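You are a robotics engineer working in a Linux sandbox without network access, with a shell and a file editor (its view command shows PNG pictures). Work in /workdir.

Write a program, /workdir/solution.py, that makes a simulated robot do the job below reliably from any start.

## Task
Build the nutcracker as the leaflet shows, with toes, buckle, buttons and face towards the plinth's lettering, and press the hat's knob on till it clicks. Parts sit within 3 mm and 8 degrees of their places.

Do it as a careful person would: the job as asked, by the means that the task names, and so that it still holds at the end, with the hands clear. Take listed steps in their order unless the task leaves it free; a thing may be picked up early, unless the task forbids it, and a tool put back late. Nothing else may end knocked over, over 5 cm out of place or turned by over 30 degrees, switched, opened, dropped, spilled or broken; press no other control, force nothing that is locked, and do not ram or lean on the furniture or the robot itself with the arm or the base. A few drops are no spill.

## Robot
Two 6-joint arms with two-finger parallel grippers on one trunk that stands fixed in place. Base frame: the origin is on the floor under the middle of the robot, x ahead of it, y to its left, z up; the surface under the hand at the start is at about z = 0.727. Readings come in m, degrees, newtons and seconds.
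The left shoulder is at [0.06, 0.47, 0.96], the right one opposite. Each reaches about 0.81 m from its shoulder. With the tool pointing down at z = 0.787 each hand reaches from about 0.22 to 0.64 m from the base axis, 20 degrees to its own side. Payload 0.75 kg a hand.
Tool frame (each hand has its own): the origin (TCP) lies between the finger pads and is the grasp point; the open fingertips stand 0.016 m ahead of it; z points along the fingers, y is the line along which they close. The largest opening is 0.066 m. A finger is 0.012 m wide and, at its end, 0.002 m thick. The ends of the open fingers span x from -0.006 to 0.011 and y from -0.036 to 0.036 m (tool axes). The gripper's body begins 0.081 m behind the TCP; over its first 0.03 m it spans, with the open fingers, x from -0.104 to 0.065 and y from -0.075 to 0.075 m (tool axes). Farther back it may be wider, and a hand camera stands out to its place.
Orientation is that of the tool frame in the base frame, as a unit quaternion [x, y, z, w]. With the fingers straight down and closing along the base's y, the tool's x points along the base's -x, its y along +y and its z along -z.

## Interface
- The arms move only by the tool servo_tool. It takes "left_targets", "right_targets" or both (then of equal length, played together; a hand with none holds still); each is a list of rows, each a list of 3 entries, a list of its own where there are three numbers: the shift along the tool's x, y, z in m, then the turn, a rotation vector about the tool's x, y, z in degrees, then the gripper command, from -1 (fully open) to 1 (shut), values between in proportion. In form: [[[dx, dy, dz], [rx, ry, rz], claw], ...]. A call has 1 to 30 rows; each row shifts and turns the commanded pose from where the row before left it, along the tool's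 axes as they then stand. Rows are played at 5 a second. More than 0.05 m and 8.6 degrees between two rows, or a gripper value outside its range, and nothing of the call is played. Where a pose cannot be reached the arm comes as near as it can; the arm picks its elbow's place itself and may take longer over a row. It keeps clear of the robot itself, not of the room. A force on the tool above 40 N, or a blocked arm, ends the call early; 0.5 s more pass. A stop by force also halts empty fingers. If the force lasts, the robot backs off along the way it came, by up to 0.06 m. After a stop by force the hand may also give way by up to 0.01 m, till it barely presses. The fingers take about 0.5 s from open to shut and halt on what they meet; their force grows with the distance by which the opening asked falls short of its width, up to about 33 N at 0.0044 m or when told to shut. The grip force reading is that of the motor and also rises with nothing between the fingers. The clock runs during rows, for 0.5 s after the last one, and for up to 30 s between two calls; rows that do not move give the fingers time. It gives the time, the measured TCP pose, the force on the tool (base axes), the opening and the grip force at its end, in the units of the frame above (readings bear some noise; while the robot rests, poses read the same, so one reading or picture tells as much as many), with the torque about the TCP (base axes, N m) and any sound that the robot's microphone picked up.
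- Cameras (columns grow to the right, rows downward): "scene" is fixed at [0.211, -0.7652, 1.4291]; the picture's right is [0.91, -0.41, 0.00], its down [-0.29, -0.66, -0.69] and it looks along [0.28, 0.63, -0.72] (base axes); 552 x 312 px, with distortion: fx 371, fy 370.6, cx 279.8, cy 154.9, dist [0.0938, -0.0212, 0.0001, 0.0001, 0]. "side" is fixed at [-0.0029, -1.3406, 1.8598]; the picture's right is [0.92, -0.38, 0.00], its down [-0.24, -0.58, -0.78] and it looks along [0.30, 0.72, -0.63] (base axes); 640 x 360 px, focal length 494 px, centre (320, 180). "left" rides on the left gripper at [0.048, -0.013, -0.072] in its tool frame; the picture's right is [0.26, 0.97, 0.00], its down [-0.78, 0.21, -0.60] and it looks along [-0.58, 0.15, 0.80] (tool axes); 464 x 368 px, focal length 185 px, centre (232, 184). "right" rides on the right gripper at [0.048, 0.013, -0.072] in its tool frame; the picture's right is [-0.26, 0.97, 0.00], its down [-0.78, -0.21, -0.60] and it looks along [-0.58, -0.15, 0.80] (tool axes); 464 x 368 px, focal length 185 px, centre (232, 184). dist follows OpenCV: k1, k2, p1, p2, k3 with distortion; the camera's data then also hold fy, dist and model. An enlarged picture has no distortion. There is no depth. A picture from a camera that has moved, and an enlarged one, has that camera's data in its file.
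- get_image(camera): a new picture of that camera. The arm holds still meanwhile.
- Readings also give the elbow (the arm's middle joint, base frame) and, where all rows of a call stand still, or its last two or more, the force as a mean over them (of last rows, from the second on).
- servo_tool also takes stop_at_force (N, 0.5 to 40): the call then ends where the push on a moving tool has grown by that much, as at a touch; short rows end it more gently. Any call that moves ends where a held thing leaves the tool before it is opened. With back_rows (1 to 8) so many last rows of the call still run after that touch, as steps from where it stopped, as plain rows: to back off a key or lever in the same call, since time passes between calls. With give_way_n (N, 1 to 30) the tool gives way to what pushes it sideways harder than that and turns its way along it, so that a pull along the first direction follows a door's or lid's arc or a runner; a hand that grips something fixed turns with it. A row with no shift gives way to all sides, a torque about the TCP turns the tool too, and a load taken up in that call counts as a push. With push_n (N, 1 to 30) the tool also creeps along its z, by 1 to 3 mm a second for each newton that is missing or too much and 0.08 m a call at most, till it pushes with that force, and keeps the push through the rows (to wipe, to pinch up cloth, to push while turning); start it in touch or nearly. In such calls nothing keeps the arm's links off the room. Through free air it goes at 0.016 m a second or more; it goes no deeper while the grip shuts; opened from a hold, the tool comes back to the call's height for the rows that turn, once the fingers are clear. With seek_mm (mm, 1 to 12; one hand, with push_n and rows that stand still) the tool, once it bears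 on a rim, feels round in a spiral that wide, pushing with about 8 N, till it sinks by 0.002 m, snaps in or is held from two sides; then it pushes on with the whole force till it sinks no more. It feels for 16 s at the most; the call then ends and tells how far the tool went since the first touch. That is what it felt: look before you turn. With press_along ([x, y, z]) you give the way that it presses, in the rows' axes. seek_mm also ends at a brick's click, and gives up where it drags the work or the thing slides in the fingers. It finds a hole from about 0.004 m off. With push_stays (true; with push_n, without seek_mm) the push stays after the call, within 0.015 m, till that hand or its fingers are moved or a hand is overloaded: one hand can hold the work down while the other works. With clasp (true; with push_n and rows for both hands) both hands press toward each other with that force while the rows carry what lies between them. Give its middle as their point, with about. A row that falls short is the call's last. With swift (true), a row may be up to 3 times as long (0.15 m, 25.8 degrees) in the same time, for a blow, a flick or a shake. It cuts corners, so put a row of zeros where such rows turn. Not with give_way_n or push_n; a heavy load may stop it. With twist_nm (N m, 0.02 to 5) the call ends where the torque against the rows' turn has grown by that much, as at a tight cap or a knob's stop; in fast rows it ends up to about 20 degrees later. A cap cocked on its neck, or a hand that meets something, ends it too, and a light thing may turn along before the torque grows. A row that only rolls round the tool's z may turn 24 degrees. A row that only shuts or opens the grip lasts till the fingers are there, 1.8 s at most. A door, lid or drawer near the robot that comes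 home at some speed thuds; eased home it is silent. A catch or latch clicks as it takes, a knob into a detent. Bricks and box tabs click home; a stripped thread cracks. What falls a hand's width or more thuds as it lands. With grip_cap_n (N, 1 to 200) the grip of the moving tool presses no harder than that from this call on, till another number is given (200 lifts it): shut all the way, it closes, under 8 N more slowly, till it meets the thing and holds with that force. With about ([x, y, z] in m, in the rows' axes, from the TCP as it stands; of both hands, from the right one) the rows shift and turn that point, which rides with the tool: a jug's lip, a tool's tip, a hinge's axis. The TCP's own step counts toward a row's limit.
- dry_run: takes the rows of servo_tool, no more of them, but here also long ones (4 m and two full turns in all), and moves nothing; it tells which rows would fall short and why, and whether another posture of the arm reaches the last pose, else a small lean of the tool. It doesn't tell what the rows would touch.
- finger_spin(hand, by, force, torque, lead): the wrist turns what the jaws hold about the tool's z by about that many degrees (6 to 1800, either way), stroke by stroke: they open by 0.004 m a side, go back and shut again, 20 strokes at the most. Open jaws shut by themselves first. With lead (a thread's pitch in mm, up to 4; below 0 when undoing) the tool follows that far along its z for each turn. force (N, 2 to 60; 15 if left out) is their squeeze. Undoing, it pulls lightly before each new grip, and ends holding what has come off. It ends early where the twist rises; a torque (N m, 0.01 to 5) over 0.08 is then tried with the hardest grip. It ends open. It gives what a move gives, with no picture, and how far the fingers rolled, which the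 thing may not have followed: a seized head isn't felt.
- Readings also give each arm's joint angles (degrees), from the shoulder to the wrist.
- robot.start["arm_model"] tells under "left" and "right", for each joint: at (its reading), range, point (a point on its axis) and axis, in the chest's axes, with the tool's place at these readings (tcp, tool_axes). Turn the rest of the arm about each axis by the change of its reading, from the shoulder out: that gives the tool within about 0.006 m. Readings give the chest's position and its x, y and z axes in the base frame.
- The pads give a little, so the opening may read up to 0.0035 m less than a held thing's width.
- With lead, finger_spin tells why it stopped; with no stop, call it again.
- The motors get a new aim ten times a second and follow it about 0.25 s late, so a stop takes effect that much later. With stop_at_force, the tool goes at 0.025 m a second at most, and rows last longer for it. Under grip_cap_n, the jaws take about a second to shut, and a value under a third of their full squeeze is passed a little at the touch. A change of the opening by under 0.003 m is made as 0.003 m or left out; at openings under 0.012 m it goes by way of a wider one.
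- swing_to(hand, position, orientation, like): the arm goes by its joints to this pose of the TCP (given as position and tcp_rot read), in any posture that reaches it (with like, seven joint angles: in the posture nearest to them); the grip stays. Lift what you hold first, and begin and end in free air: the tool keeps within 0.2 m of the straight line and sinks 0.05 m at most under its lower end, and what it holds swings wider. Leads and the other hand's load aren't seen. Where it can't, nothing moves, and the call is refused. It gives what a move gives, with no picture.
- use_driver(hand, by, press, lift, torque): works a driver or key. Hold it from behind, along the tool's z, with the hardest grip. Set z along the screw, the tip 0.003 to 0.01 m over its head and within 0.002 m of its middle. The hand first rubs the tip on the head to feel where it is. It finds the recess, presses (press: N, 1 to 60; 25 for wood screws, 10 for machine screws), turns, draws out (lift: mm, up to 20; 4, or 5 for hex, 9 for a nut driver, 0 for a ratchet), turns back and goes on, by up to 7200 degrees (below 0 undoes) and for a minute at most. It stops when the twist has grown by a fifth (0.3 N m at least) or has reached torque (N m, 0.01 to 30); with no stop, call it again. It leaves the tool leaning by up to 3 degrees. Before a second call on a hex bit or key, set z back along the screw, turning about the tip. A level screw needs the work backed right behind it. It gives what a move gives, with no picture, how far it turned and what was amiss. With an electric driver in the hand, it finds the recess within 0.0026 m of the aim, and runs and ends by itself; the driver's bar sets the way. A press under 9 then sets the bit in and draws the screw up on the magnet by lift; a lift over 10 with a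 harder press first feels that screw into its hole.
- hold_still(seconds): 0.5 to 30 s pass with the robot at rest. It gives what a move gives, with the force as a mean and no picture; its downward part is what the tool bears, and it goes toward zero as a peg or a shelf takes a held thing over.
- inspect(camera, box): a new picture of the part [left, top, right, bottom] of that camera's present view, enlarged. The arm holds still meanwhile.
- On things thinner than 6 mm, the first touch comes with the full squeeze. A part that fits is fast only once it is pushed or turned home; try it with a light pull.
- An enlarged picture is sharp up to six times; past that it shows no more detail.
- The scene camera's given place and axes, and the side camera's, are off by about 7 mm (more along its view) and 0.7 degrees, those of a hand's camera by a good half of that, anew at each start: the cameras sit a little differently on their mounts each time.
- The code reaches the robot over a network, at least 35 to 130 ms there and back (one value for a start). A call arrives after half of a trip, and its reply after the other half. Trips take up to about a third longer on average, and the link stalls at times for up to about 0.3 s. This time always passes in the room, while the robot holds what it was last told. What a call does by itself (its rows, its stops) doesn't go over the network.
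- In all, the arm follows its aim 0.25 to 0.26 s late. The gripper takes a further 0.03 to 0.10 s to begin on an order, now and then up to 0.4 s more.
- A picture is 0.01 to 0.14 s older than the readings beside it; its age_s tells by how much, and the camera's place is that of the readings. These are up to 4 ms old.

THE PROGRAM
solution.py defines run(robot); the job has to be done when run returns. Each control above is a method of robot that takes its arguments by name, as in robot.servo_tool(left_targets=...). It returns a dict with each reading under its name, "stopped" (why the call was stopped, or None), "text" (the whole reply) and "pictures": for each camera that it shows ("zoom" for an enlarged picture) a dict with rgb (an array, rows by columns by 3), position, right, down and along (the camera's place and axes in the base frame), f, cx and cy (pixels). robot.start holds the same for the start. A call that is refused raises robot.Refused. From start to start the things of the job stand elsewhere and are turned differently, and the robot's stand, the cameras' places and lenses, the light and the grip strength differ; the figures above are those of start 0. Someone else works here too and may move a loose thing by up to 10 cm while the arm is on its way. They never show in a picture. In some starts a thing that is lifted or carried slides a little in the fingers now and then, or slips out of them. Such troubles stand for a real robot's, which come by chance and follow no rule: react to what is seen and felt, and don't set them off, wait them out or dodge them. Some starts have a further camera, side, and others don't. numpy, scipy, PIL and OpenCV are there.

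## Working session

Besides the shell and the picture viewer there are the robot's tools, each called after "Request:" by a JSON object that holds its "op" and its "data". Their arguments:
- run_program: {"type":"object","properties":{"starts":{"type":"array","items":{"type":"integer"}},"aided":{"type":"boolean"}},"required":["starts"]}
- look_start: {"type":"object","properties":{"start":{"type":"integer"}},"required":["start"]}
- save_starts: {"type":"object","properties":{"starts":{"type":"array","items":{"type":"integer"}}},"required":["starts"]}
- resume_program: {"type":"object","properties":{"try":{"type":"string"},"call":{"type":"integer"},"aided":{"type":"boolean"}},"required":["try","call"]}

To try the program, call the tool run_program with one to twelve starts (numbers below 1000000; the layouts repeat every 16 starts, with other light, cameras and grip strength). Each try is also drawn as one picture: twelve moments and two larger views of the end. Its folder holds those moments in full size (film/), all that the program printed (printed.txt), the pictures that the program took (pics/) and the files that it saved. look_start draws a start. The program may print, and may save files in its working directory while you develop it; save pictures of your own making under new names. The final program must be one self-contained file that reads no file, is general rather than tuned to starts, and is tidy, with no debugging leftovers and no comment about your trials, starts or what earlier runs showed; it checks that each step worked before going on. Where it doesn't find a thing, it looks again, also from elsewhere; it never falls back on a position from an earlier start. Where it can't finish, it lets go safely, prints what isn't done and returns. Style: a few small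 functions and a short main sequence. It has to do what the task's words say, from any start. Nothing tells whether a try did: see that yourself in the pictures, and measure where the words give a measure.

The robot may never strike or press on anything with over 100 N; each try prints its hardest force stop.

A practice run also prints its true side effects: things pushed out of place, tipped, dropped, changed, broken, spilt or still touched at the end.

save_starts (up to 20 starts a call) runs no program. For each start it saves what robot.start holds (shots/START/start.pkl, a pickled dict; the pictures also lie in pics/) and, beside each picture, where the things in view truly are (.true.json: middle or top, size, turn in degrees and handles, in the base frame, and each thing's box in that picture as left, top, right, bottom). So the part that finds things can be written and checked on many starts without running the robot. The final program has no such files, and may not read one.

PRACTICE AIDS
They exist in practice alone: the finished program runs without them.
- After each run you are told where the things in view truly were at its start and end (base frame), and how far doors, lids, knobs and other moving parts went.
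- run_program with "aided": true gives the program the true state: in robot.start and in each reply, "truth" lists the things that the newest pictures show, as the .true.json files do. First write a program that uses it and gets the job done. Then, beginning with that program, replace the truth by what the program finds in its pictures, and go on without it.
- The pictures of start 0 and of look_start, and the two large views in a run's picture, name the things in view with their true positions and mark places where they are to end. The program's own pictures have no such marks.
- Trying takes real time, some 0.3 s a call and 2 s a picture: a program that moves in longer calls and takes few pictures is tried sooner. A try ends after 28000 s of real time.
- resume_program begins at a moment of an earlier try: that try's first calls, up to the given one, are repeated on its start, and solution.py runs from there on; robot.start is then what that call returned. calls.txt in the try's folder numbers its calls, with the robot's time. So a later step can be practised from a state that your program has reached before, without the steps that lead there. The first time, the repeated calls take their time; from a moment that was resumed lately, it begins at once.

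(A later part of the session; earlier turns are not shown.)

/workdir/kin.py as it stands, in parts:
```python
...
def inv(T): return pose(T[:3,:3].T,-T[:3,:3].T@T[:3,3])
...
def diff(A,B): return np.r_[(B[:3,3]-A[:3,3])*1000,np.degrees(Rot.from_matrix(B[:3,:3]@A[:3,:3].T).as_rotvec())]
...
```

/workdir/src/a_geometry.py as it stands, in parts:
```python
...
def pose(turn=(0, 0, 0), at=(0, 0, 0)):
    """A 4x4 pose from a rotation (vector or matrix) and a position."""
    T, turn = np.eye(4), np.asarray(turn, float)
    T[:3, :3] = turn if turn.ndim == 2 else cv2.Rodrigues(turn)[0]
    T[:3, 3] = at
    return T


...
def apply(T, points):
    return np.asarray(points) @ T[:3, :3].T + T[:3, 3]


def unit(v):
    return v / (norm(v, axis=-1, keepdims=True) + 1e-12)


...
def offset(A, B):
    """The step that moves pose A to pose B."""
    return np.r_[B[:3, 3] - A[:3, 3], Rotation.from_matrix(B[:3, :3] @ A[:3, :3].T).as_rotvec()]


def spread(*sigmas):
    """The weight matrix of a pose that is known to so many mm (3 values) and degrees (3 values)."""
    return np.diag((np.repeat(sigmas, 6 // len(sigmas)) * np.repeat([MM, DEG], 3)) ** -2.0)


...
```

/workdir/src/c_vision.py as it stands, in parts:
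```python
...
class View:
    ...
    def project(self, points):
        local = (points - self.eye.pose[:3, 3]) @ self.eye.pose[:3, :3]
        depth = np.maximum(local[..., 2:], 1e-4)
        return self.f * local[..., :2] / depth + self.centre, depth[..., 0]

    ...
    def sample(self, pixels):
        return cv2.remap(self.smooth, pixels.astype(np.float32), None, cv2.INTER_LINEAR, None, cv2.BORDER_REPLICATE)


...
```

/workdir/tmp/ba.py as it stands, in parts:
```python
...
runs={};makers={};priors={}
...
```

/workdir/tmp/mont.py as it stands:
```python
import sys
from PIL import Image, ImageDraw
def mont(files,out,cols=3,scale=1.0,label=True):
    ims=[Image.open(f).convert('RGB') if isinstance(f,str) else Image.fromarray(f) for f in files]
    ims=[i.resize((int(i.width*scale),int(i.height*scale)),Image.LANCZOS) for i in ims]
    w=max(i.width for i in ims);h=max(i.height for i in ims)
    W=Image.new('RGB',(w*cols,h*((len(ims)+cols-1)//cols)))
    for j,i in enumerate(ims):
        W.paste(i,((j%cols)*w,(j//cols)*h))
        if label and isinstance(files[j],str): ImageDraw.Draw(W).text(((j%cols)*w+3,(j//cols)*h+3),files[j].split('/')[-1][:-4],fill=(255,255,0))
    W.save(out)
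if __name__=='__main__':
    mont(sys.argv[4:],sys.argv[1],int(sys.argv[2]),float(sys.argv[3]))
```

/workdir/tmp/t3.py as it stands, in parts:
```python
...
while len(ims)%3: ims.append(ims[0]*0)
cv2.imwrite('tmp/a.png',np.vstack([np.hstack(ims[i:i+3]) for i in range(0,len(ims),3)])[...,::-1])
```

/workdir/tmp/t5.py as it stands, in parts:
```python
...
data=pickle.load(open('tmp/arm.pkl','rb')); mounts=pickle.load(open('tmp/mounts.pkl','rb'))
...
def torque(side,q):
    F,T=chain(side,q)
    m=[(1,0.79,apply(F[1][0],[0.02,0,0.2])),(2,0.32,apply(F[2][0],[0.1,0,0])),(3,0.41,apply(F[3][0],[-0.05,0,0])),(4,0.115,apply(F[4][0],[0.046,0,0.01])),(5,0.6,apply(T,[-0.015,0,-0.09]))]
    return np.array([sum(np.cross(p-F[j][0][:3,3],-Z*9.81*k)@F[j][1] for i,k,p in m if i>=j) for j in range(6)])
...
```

```bash
cd /workdir && cat > tmp/t6.py <<'E'
from dev import *
from scipy.optimize import least_squares
from t5 import torque,data,mounts
def chain(side,q,ex):
    s=1 if side=='left' else -1
    T=pose(at=[0.06,0.47*s,0.96])@pose(ex['base'][3:]*DEG,ex['base'][:3]*MM)
    for i,(off,ax,a) in enumerate((((0,0,0),-s*Z,q[0]),((0,0,0),Y,q[1]),((0.05955,0,.3),Y,q[2]-np.pi/2),((.3,0,0),-s*X,q[3]),((0,0,0),Y,q[4]),((0,0,0),-s*X,q[5]))):
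        k=1+ex['len'][i-2]/300 if i in(2,3) else 1
        T=T@pose(ex['tilt'][3*i:3*i+3]*DEG*0.1,ex['shift'][3*i:3*i+3]*MM*0.3)@pose(ax*a,np.array(off)*k)
    return T@pose(Y*np.pi/2,[0.1997,0,0])@pose(ex['mount'][3:]*DEG*0.1,ex['mount'][:3]*MM)
N=dict(off=6,mount=6,base=6,len=2,gain=6,sag=6,sin=12,tilt=18,shift=18)
for (st,s),L in data.items():
    L=[d for d in L if d['q'] is not None and d['sup']>0.6 and np.sqrt(np.diag(d['C'])[:3]).max()<0.4e-3]
    for d in L: d['tau']=torque(s,d['q']); d['W']=np.linalg.cholesky(inv(d['C']*1+inv(spread(0.15,0.03)))).T
    print(st,s,len(L),'finger mount - nominal',kin.diff(inv(L[0]['T'])@L[0]['read'],mounts[f'{st}{s}']))
    for use in ([],['len'],['gain'],['len','sag'],['len','gain'],['len','sin'],['tilt','shift']):
        use=['off','mount','base']+use
        def un(y):
            ex={k:np.zeros(n) for k,n in N.items()}; i=0
            for u in use: ex[u]=y[i:i+N[u]]; i+=N[u]
            return ex
        def res(y,raw=False):
            ex=un(y)
            r=np.array([offset(chain(s,d['q']+DEG*(ex['off']+0.3*ex['sag']*d['tau']/[1,5,2.5,.5,.6,.1]+0.3*ex['sin'][:6]*np.sin(d['q'])+0.3*ex['sin'][6:]*np.cos(d['q']))+0.005*ex['gain']*(d['q']-[1,.4,1.4,0,1.2,1]),ex)@mounts[f'{st}{s}'],d['true']) for d in L])
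            return r/np.repeat([MM,DEG],3) if raw else np.r_[np.concatenate([d['W']@k for d,k in zip(L,r)]),y*0.3]
        f=least_squares(res,np.zeros(sum(N[u] for u in use)),method='lm',max_nfev=300)
        ex=un(f.x)
        print('  ',use[3:],round(f.cost),np.sqrt((res(f.x,1)**2).mean(0)),*([ex[k] for k in ['mount']+use[3:]] if 'tilt' not in use and 'sin' not in use else []))
E
./py tmp/t6.py
```

```text
0 left 35 finger mount - nominal [ 1.43 -2.54  0.56  0.55 -0.2  -0.05]
   [] 195 [0.31 0.24 0.43 0.06 0.05 0.06] [-2.33 -0.05 -0.38  0.37 -0.17 -0.29]
   ['len'] 181 [0.24 0.23 0.42 0.06 0.05 0.06] [-2.38 -0.1   0.17  0.39 -0.16 -0.29] [0.52 0.5 ]
   ['gain'] 171 [0.26 0.22 0.4  0.06 0.05 0.07] [-2.36 -0.1   0.32  0.29 -0.13 -0.29] [ 0.26  0.17  0.16 -0.33 -0.15 -0.02]
   ['len', 'sag'] 153 [0.21 0.25 0.35 0.05 0.05 0.06] [-2.44 -0.17  1.    0.28 -0.38 -0.3 ] [0.8  0.39] [ 0.   -0.26  0.78  0.54  0.19 -0.38]
   ['len', 'gain'] 165 [0.22 0.24 0.38 0.06 0.05 0.06] [-2.38 -0.13  0.59  0.29 -0.13 -0.29] [0.9 0.4] [-0.03 -0.37 -0.21 -0.34 -0.23 -0.06]
   ['len', 'sin'] 156 [0.23 0.25 0.36 0.05 0.05 0.06]
   ['tilt', 'shift'] 163 [0.24 0.22 0.36 0.07 0.06 0.06]
0 right 31 finger mount - nominal [ 5.25 -2.1  -7.21 -0.23  0.05  0.11]
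   [] 197 [0.37 0.25 0.28 0.05 0.08 0.06] [-2.37  0.04 -0.72  0.51  0.59 -0.16]
   ['len'] 161 [0.25 0.25 0.23 0.05 0.08 0.06] [-2.44  0.16  0.19  0.43  0.49 -0.16] [0.96 0.79]
   ['gain'] 170 [0.29 0.24 0.23 0.06 0.08 0.06] [-2.41  0.12 -0.13  0.46  0.5  -0.16] [ 0.33  0.6   0.46 -0.22  0.17  0.07]
   ['len', 'sag'] 149 [0.24 0.27 0.21 0.06 0.07 0.05] [-2.51  0.17  0.57  0.4   0.45 -0.16] [0.82 1.24] [0.   0.29 0.17 0.37 0.16 0.11]
   ['len', 'gain'] 150 [0.24 0.27 0.21 0.06 0.07 0.05] [-2.44  0.16  0.49  0.42  0.53 -0.16] [0.94 1.2 ] [ 0.05  0.19 -0.14 -0.3  -0.11  0.03]
   ['len', 'sin'] 147 [0.23 0.27 0.2  0.06 0.07 0.05]
   ['tilt', 'shift'] 148 [0.23 0.24 0.21 0.05 0.08 0.05]
9 left 37 finger mount - nominal [-1.52  3.62 -0.1  -0.02 -0.01 -0.13]
   [] 256 [0.41 0.37 0.49 0.07 0.09 0.07] [-2.26 -0.05 -0.43 -1.35  0.89  0.06]
   ['len'] 205 [0.31 0.28 0.43 0.07 0.08 0.07] [-2.34 -0.09  0.47 -1.27  0.85  0.06] [0.75 0.91]
   ['gain'] 211 [0.32 0.3  0.43 0.07 0.09 0.06] [-2.32 -0.12  0.44 -1.3   0.86  0.06] [ 0.44  0.44  0.4  -0.35  0.04  0.03]
   ['len', 'sag'] 191 [0.31 0.28 0.39 0.06 0.08 0.06] [-2.43 -0.11  1.18 -1.35  0.82  0.06] [0.8  1.13] [0.   0.06 0.23 0.42 0.32 0.26]
   ['len', 'gain'] 198 [0.31 0.28 0.41 0.07 0.08 0.06] [-2.35 -0.11  0.9  -1.33  0.89  0.06] [0.89 1.03] [ 0.04 -0.1  -0.18 -0.36 -0.22 -0.  ]
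   ['len', 'sin'] 194 [0.31 0.28 0.4  0.07 0.08 0.06]
   ['tilt', 'shift'] 191 [0.31 0.28 0.41 0.07 0.08 0.06]
9 right 27 finger mount - nominal [ 2.14 -2.42  2.06  0.16 -0.1   0.01]
   [] 173 [0.33 0.27 0.29 0.07 0.07 0.06] [-2.19  0.11 -0.99  1.49  1.32 -0.26]
   ['len'] 146 [0.28 0.22 0.27 0.07 0.07 0.06] [-2.25  0.08 -0.08  1.48  1.33 -0.26] [0.91 0.78]
   ['gain'] 154 [0.27 0.24 0.29 0.07 0.07 0.06] [-2.21  0.1  -0.48  1.54  1.28 -0.26] [0.35 0.55 0.5  0.02 0.18 0.04]
   ['len', 'sag'] 142 [0.27 0.23 0.27 0.07 0.07 0.05] [-2.24  0.1  -0.1   1.51  1.29 -0.26] [0.85 0.88] [ 0.    0.09  0.14  0.03 -0.2  -0.19]
   ['len', 'gain'] 145 [0.27 0.22 0.28 0.07 0.07 0.05] [-2.24  0.08 -0.12  1.47  1.34 -0.26] [0.67 0.86] [ 0.03  0.24  0.14  0.01  0.04 -0.02]
   ['len', 'sin'] 134 [0.26 0.22 0.29 0.06 0.07 0.05]
   ['tilt', 'shift'] 128 [0.26 0.24 0.24 0.06 0.06 0.05]
14 left 20 finger mount - nominal [-1.88  3.06  1.96  0.01  0.2   0.15]
   [] 238 [0.83 0.61 0.54 0.1  0.19 0.06] [-2.4  -0.31 -0.4  -1.88  1.45  0.14]
   ['len'] 227 [0.8  0.59 0.5  0.1  0.19 0.06] [-2.51 -0.3   0.13 -1.81  1.38  0.13] [0.38 0.67]
   ['gain'] 212 [0.76 0.63 0.48 0.11 0.17 0.06] [-2.41 -0.32  0.04 -2.07  1.47  0.13] [ 0.51  0.62  0.27 -0.13  0.18 -0.02]
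   ['len', 'sag'] 208 [0.75 0.62 0.48 0.11 0.17 0.06] [-2.52 -0.3   0.08 -1.77  1.53  0.14] [0.17 1.27] [ 0.    0.44 -0.01 -0.   -0.11  0.06]
   ['len', 'gain'] 205 [0.76 0.62 0.47 0.11 0.17 0.06] [-2.49 -0.31  0.22 -1.92  1.5   0.13] [-0.01  1.14] [ 0.2   0.63  0.07 -0.08 -0.04 -0.07]
   ['len', 'sin'] 201 [0.75 0.62 0.48 0.11 0.17 0.06]
   ['tilt', 'shift'] 217 [0.79 0.57 0.52 0.1  0.18 0.06]
14 right 21 finger mount - nominal [ 2.59 -4.09 -5.49 -0.13 -0.14 -0.13]
   [] 177 [0.42 0.45 0.35 0.06 0.1  0.08] [-2.2   0.28 -0.65  0.66 -0.01 -0.03]
   ['len'] 176 [0.42 0.44 0.34 0.06 0.1  0.08] [-2.2   0.3  -0.64  0.63 -0.02 -0.03] [-0.18  0.16]
   ['gain'] 164 [0.42 0.42 0.35 0.06 0.1  0.08] [-2.22  0.29 -0.61  0.59 -0.07 -0.03] [-0.14  0.25  0.49  0.05  0.35 -0.  ]
   ['len', 'sag'] 164 [0.4  0.41 0.35 0.06 0.09 0.08] [-2.11  0.29 -1.07  0.68 -0.16 -0.03] [-0.22 -0.33] [ 0.   -0.12 -1.1  -0.3   0.04 -0.21]
   ['len', 'gain'] 162 [0.41 0.4  0.35 0.05 0.09 0.08] [-2.18  0.3  -0.79  0.62 -0.11 -0.03] [-0.46 -0.47] [0.05 0.49 0.7  0.05 0.43 0.01]
   ['len', 'sin'] 146 [0.39 0.38 0.34 0.06 0.09 0.07]
   ['tilt', 'shift'] 145 [0.39 0.39 0.31 0.06 0.09 0.07]
```

```bash
cd /workdir
cat > tmp/t7.py <<'E'
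from dev import *
T=pickle.load(open('truth.pkl','rb'))
ims=[]
for st in range(16):
    im=np.full((330,400,3),255,np.uint8); k=330
    px=lambda p:(int(200-p[1]*k),int(330-p[0]*k))
    for s in(1,-1):
        for r in (0.58,0.7): cv2.circle(im,px((0.06,.47*s)),int(r*k),(200,200,255),1,cv2.LINE_AA)
    out=[]
    for t in T[st]:
        if 'size' not in t: continue
        n=t['name'].split()[-1]; P=apply(pose(Z*t['yaw']*DEG,t['centre']),np.array([[1,1,0],[1,-1,0],[-1,-1,0],[-1,1,0]])*np.array(t['size'])/2)
        cv2.polylines(im,[np.array([px(p) for p in P])],True,(200,0,0) if t['tilt'] else (0,0,0),1,cv2.LINE_AA)
        if n in('plinth','boot','skirt','chest','head'): cv2.line(im,px(t['centre']),px(apply(pose(Z*t['yaw']*DEG,t['centre']),[0,-.05,0])),(0,150,0),1,cv2.LINE_AA)
        if n not in('board','plinth'): cv2.putText(im,n[:4],tuple(np.add(px(t['centre']),(6,0)).tolist()),0,0.33,(0,0,200),1,cv2.LINE_AA)
        d=np.hypot(t['centre'][0]-.06,abs(t['centre'][1])-.47)
        if n=='plinth' or (d>0.63 and t['size'][0]<.11): out.append(f'{n}:{d:.2f}')
        if st==0 and t['size'][0]>.11: print(t)
    cv2.putText(im,str(st),(5,20),0,0.6,(0,0,0),2); ims.append(im); print(st,out)
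cv2.imwrite('tmp/a.png',np.vstack([np.hstack(ims[i:i+4]) for i in range(0,16,4)])[...,::-1])
E
./py tmp/t7.py
```

```text
{'name': 'green plinth', 'centre': [0.448, -0.062, 0.801], 'size': [0.17, 0.12, 0.125], 'yaw': -98.0, 'tilt': 0, 'foot_top_z': [0.739, 0.864]}
{'name': 'grey project board', 'centre': [0.448, -0.062, 0.733], 'size': [0.66, 0.3, 0.012], 'yaw': -98.0, 'tilt': 0, 'foot_top_z': [0.727, 0.739]}
0 ['plinth:0.56', 'skirt:0.65']
1 ['plinth:0.43', 'chest:0.67']
2 ['plinth:0.58', 'chest:0.63']
3 ['plinth:0.54', 'boot:0.64']
4 ['plinth:0.58', 'leg:0.65', 'hat:0.64']
5 ['plinth:0.60', 'boot:0.65', 'skirt:0.74', 'drum:0.63']
6 ['plinth:0.58', 'boot:0.64']
7 ['plinth:0.56']
8 ['plinth:0.39', 'chest:0.65', 'arm:0.64']
9 ['plinth:0.58', 'boot:0.66']
10 ['plinth:0.62']
11 ['plinth:0.57', 'boot:0.65', 'chest:0.66']
12 ['plinth:0.63', 'head:0.64']
13 ['plinth:0.58', 'boot:0.65', 'skirt:0.74']
14 ['plinth:0.53', 'head:0.70']
15 ['plinth:0.54', 'skirt:0.70']
```

View /workdir/tmp/a.png

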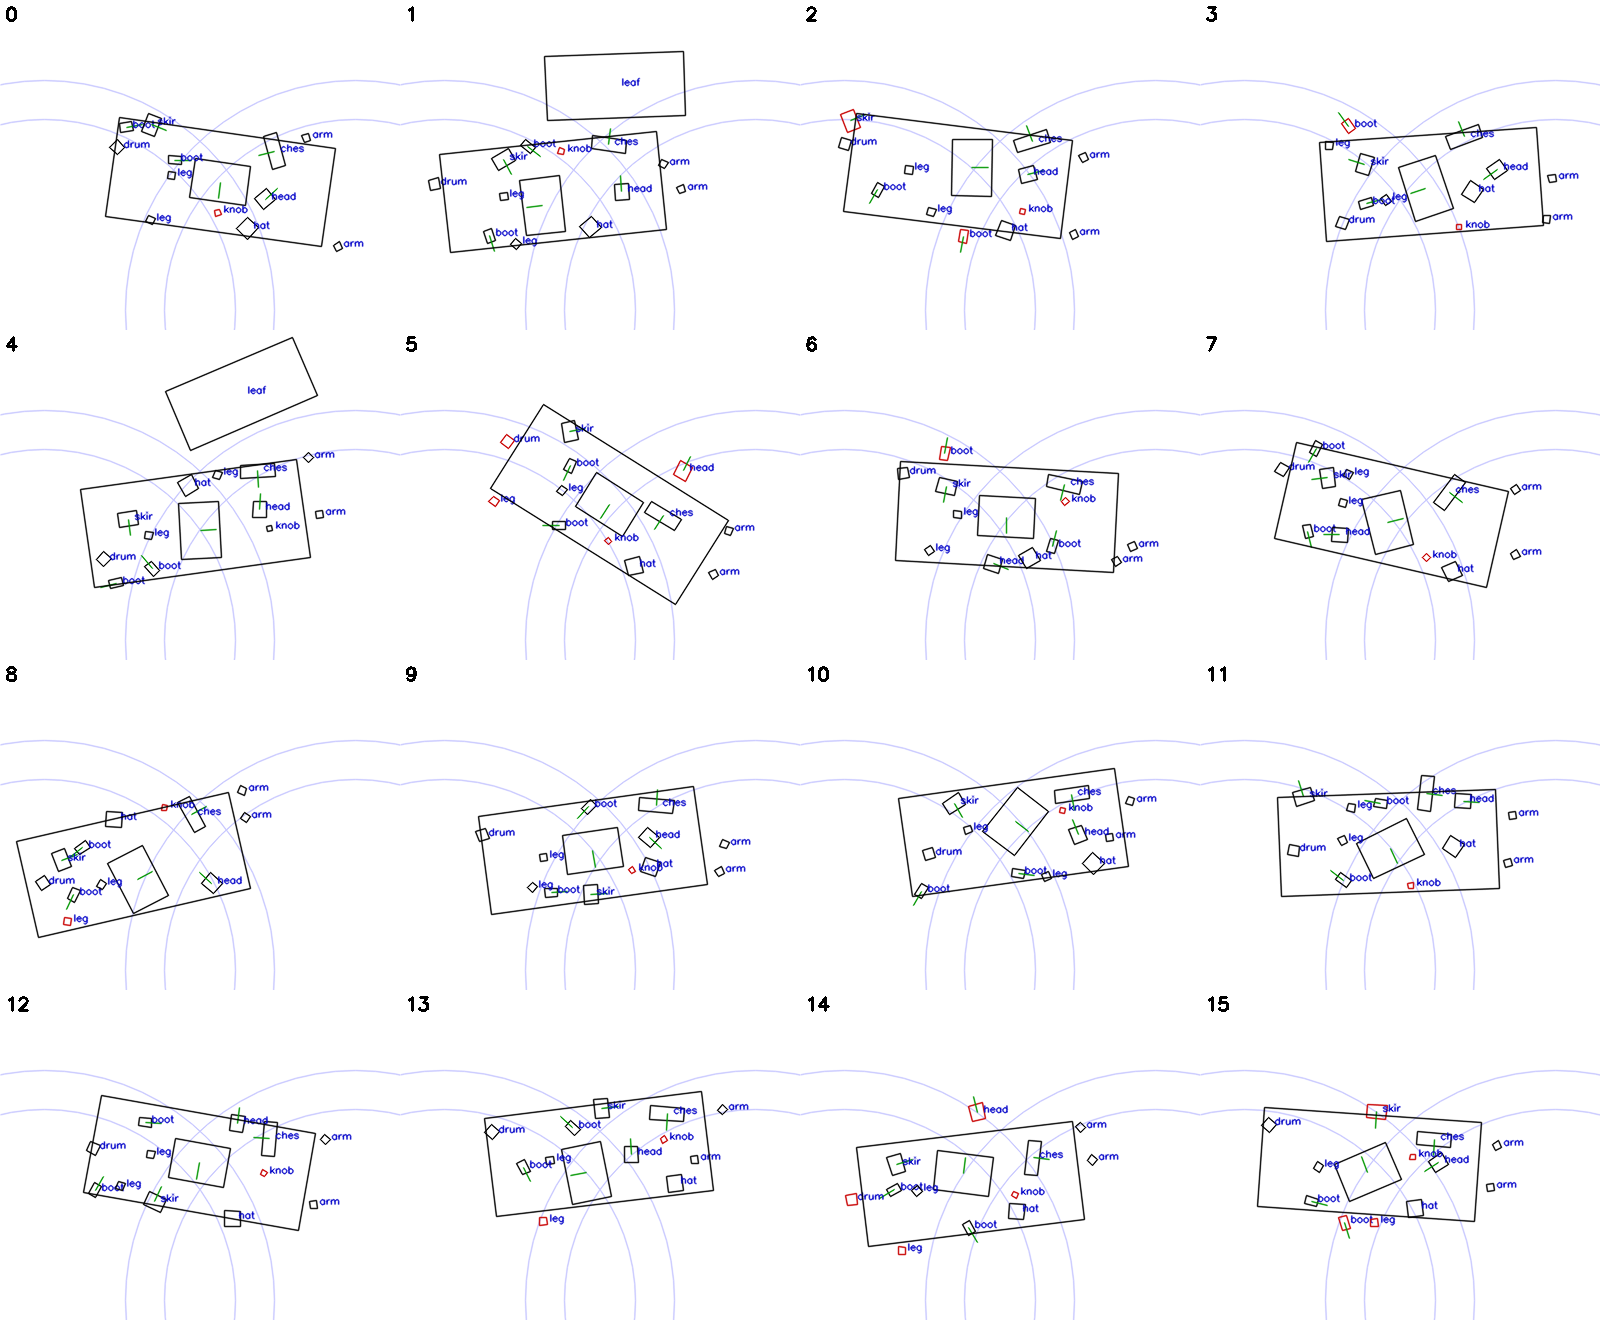

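```bash
cd /workdir && grep -i -h "leaflet\|napkin\|shirt\|cloth\|towel" -r shots/*/pics/*.true.json runs/*/printed.txt tmp/truths.txt | head -5 | cut -c1-400; ./py tmp/mont.py tmp/b.png 3 1 $(for s in 5 13 14 15 1 8; do ls shots/$s/pics/*scene.png; done)
```

```text
{"time_s": 0.0, "things": [{"name": "green plinth", "centre": [0.377, 0.173, 0.806], "size": [0.17, 0.12, 0.125], "yaw": -173.0, "tilt": 0, "foot_top_z": [0.744, 0.869], "box": [140, 0, 240, 113]}, {"name": "black boot", "centre": [0.285, 0.336, 0.765], "size": [0.025, 0.039, 0.042], "yaw": -72.0, "tilt": 0, "foot_top_z": [0.744, 0.786], "box": [315, 0, 350, 21]}, {"name": "white leg", "centre": [
{"time_s": 0.0, "things": [{"name": "green plinth", "centre": [0.377, 0.173, 0.806], "size": [0.17, 0.12, 0.125], "yaw": -173.0, "tilt": 0, "foot_top_z": [0.744, 0.869], "box": [367, 2, 464, 134]}, {"name": "black boot", "centre": [0.285, 0.336, 0.765], "size": [0.025, 0.039, 0.042], "yaw": -72.0, "tilt": 0, "foot_top_z": [0.744, 0.786]}, {"name": "white leg", "centre": [0.404, 0.291, 0.764], "siz
{"time_s": 0.0, "things": [{"name": "green plinth", "centre": [0.377, 0.173, 0.806], "size": [0.17, 0.12, 0.125], "yaw": -173.0, "tilt": 0, "foot_top_z": [0.744, 0.869], "box": [266, 126, 324, 176]}, {"name": "black boot", "centre": [0.285, 0.336, 0.765], "size": [0.025, 0.039, 0.042], "yaw": -72.0, "tilt": 0, "foot_top_z": [0.744, 0.786], "box": [303, 106, 314, 118]}, {"name": "white leg", "centr
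{"time_s": 0.0, "things": [{"name": "green plinth", "centre": [0.377, 0.173, 0.806], "size": [0.17, 0.12, 0.125], "yaw": -173.0, "tilt": 0, "foot_top_z": [0.744, 0.869], "box": [271, 157, 329, 201]}, {"name": "black boot", "centre": [0.285, 0.336, 0.765], "size": [0.025, 0.039, 0.042], "yaw": -72.0, "tilt": 0, "foot_top_z": [0.744, 0.786], "box": [256, 145, 265, 159]}, {"name": "white leg", "centr
{"time_s": 0.0, "things": [{"name": "green plinth", "centre": [0.377, 0.173, 0.811], "size": [0.17, 0.12, 0.125], "yaw": -173.0, "tilt": 0, "foot_top_z": [0.749, 0.874], "box": [172, 65, 238, 159]}, {"name": "black boot", "centre": [0.285, 0.336, 0.77], "size": [0.025, 0.039, 0.042], "yaw": -72.0, "tilt": 0, "foot_top_z": [0.749, 0.791], "box": [283, 84, 301, 110]}, {"name": "white leg", "centre":
```

```bash
cd /workdir && cat > tmp/t3.py <<'E'
import sys; sys.path.insert(0,'/workdir/tmp'); names=sys.argv[1:]; sys.argv=sys.argv[:1]
from ba import *
ims=[]
for n in names:
    c=[]
    for st,(B,shots,table,pl,bo) in runs.items():
        for b in B:
            if b.name!=n: continue
            for eye in shots:
                for v in eye.views[1:]:
                    px,d=v.project(b.middle); r=b.shape.radius*v.f/d
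                    if (px>r*.8).all() and (px<v.size-r*.8).all():
                        s=unit(apply(inv(b.pose),eye.pose[:3,3])); c.append((r*(1.2-abs(s[2]))*(1.3-s[1]),st,eye,v,px,r))
    c.sort(key=lambda x:-x[0])
    for _,st,eye,v,px,r in c[:5]:
        k=140/r; ims.append(cv2.warpAffine(v.rgb,np.array([[k,0,140-k*px[0]],[0,k,140-k*px[1]]]),(280,280),flags=cv2.INTER_CUBIC))
cv2.imwrite('tmp/a.png',np.vstack([np.hstack(ims[i:i+5]) for i in range(0,len(ims),5)])[...,::-1])
E
./py tmp/t3.py boot head chest skirt
```

```text
(no output)
```

View /workdir/tmp/a.png

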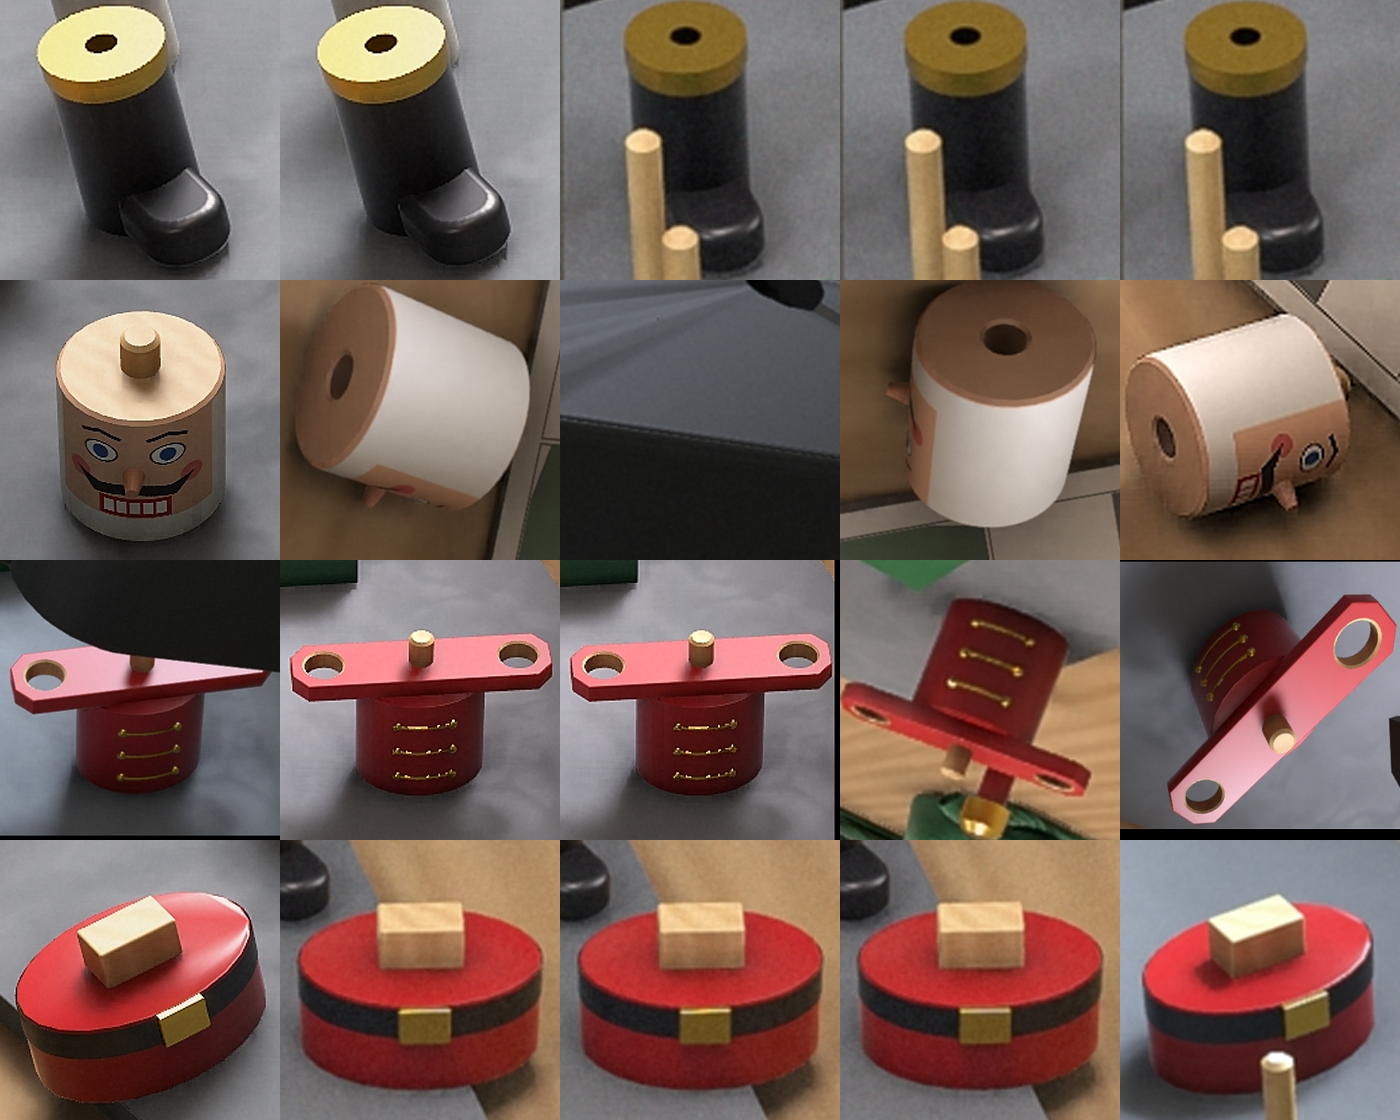

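```bash
cd /workdir && cat > tmp/t8.py <<'E'
import sys; sys.path.insert(0,'/workdir/tmp'); sys.argv=sys.argv[:1]
from ba import *
ims=[]
for n,a,bb,H in (('head',21,21,46),('chest',26.5,20.5,50),('skirt',29,21,30),('drum',16,16,40),('hat',22,22,44)):
    c=[]
    for st,(B,shots,table,pl,bo) in runs.items():
        for b in B:
            if b.name!=n or b.t['tilt']: continue
            for eye in shots:
                for v in eye.views[1:]:
                    px,d=v.project(b.middle); r=b.shape.radius*v.f/d
                    if (px>r*.8).all() and (px<v.size-r*.8).all():
                        s=unit(apply(inv(b.pose),eye.pose[:3,3])); c.append((r*(1.2-abs(s[2]))*(1.3-s[1]),st,b,v))
    c.sort(key=lambda x:-x[0])
    _,st,b,v=c[1 if n=='chest' else 0]
    A,Zz=np.meshgrid(np.arange(-100,100,0.4)*DEG,np.arange(H,-3,-1/7))
    im=v.sample(v.project(apply(b.pose,np.stack([a*np.sin(A),-bb*np.cos(A),Zz],-1)*MM))[0]); im=(255*(im/255)**0.6).astype(np.uint8)
    for z in range(0,H,5): cv2.line(im,(0,(H-z)*7),(20 if z%10 else 500,(H-z)*7),(0,255,0),1); cv2.putText(im,str(z),(22,(H-z)*7),0,0.35,(0,255,255))
    for g in range(-90,91,10): cv2.line(im,(int((g+100)/.4),0),(int((g+100)/.4),10 if g%30 else 400),(0,255,0),1)
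    ims.append(im)
mont(ims,'tmp/a.png',3,1)
E
./py tmp/t8.py
```

```text
(no output)
```

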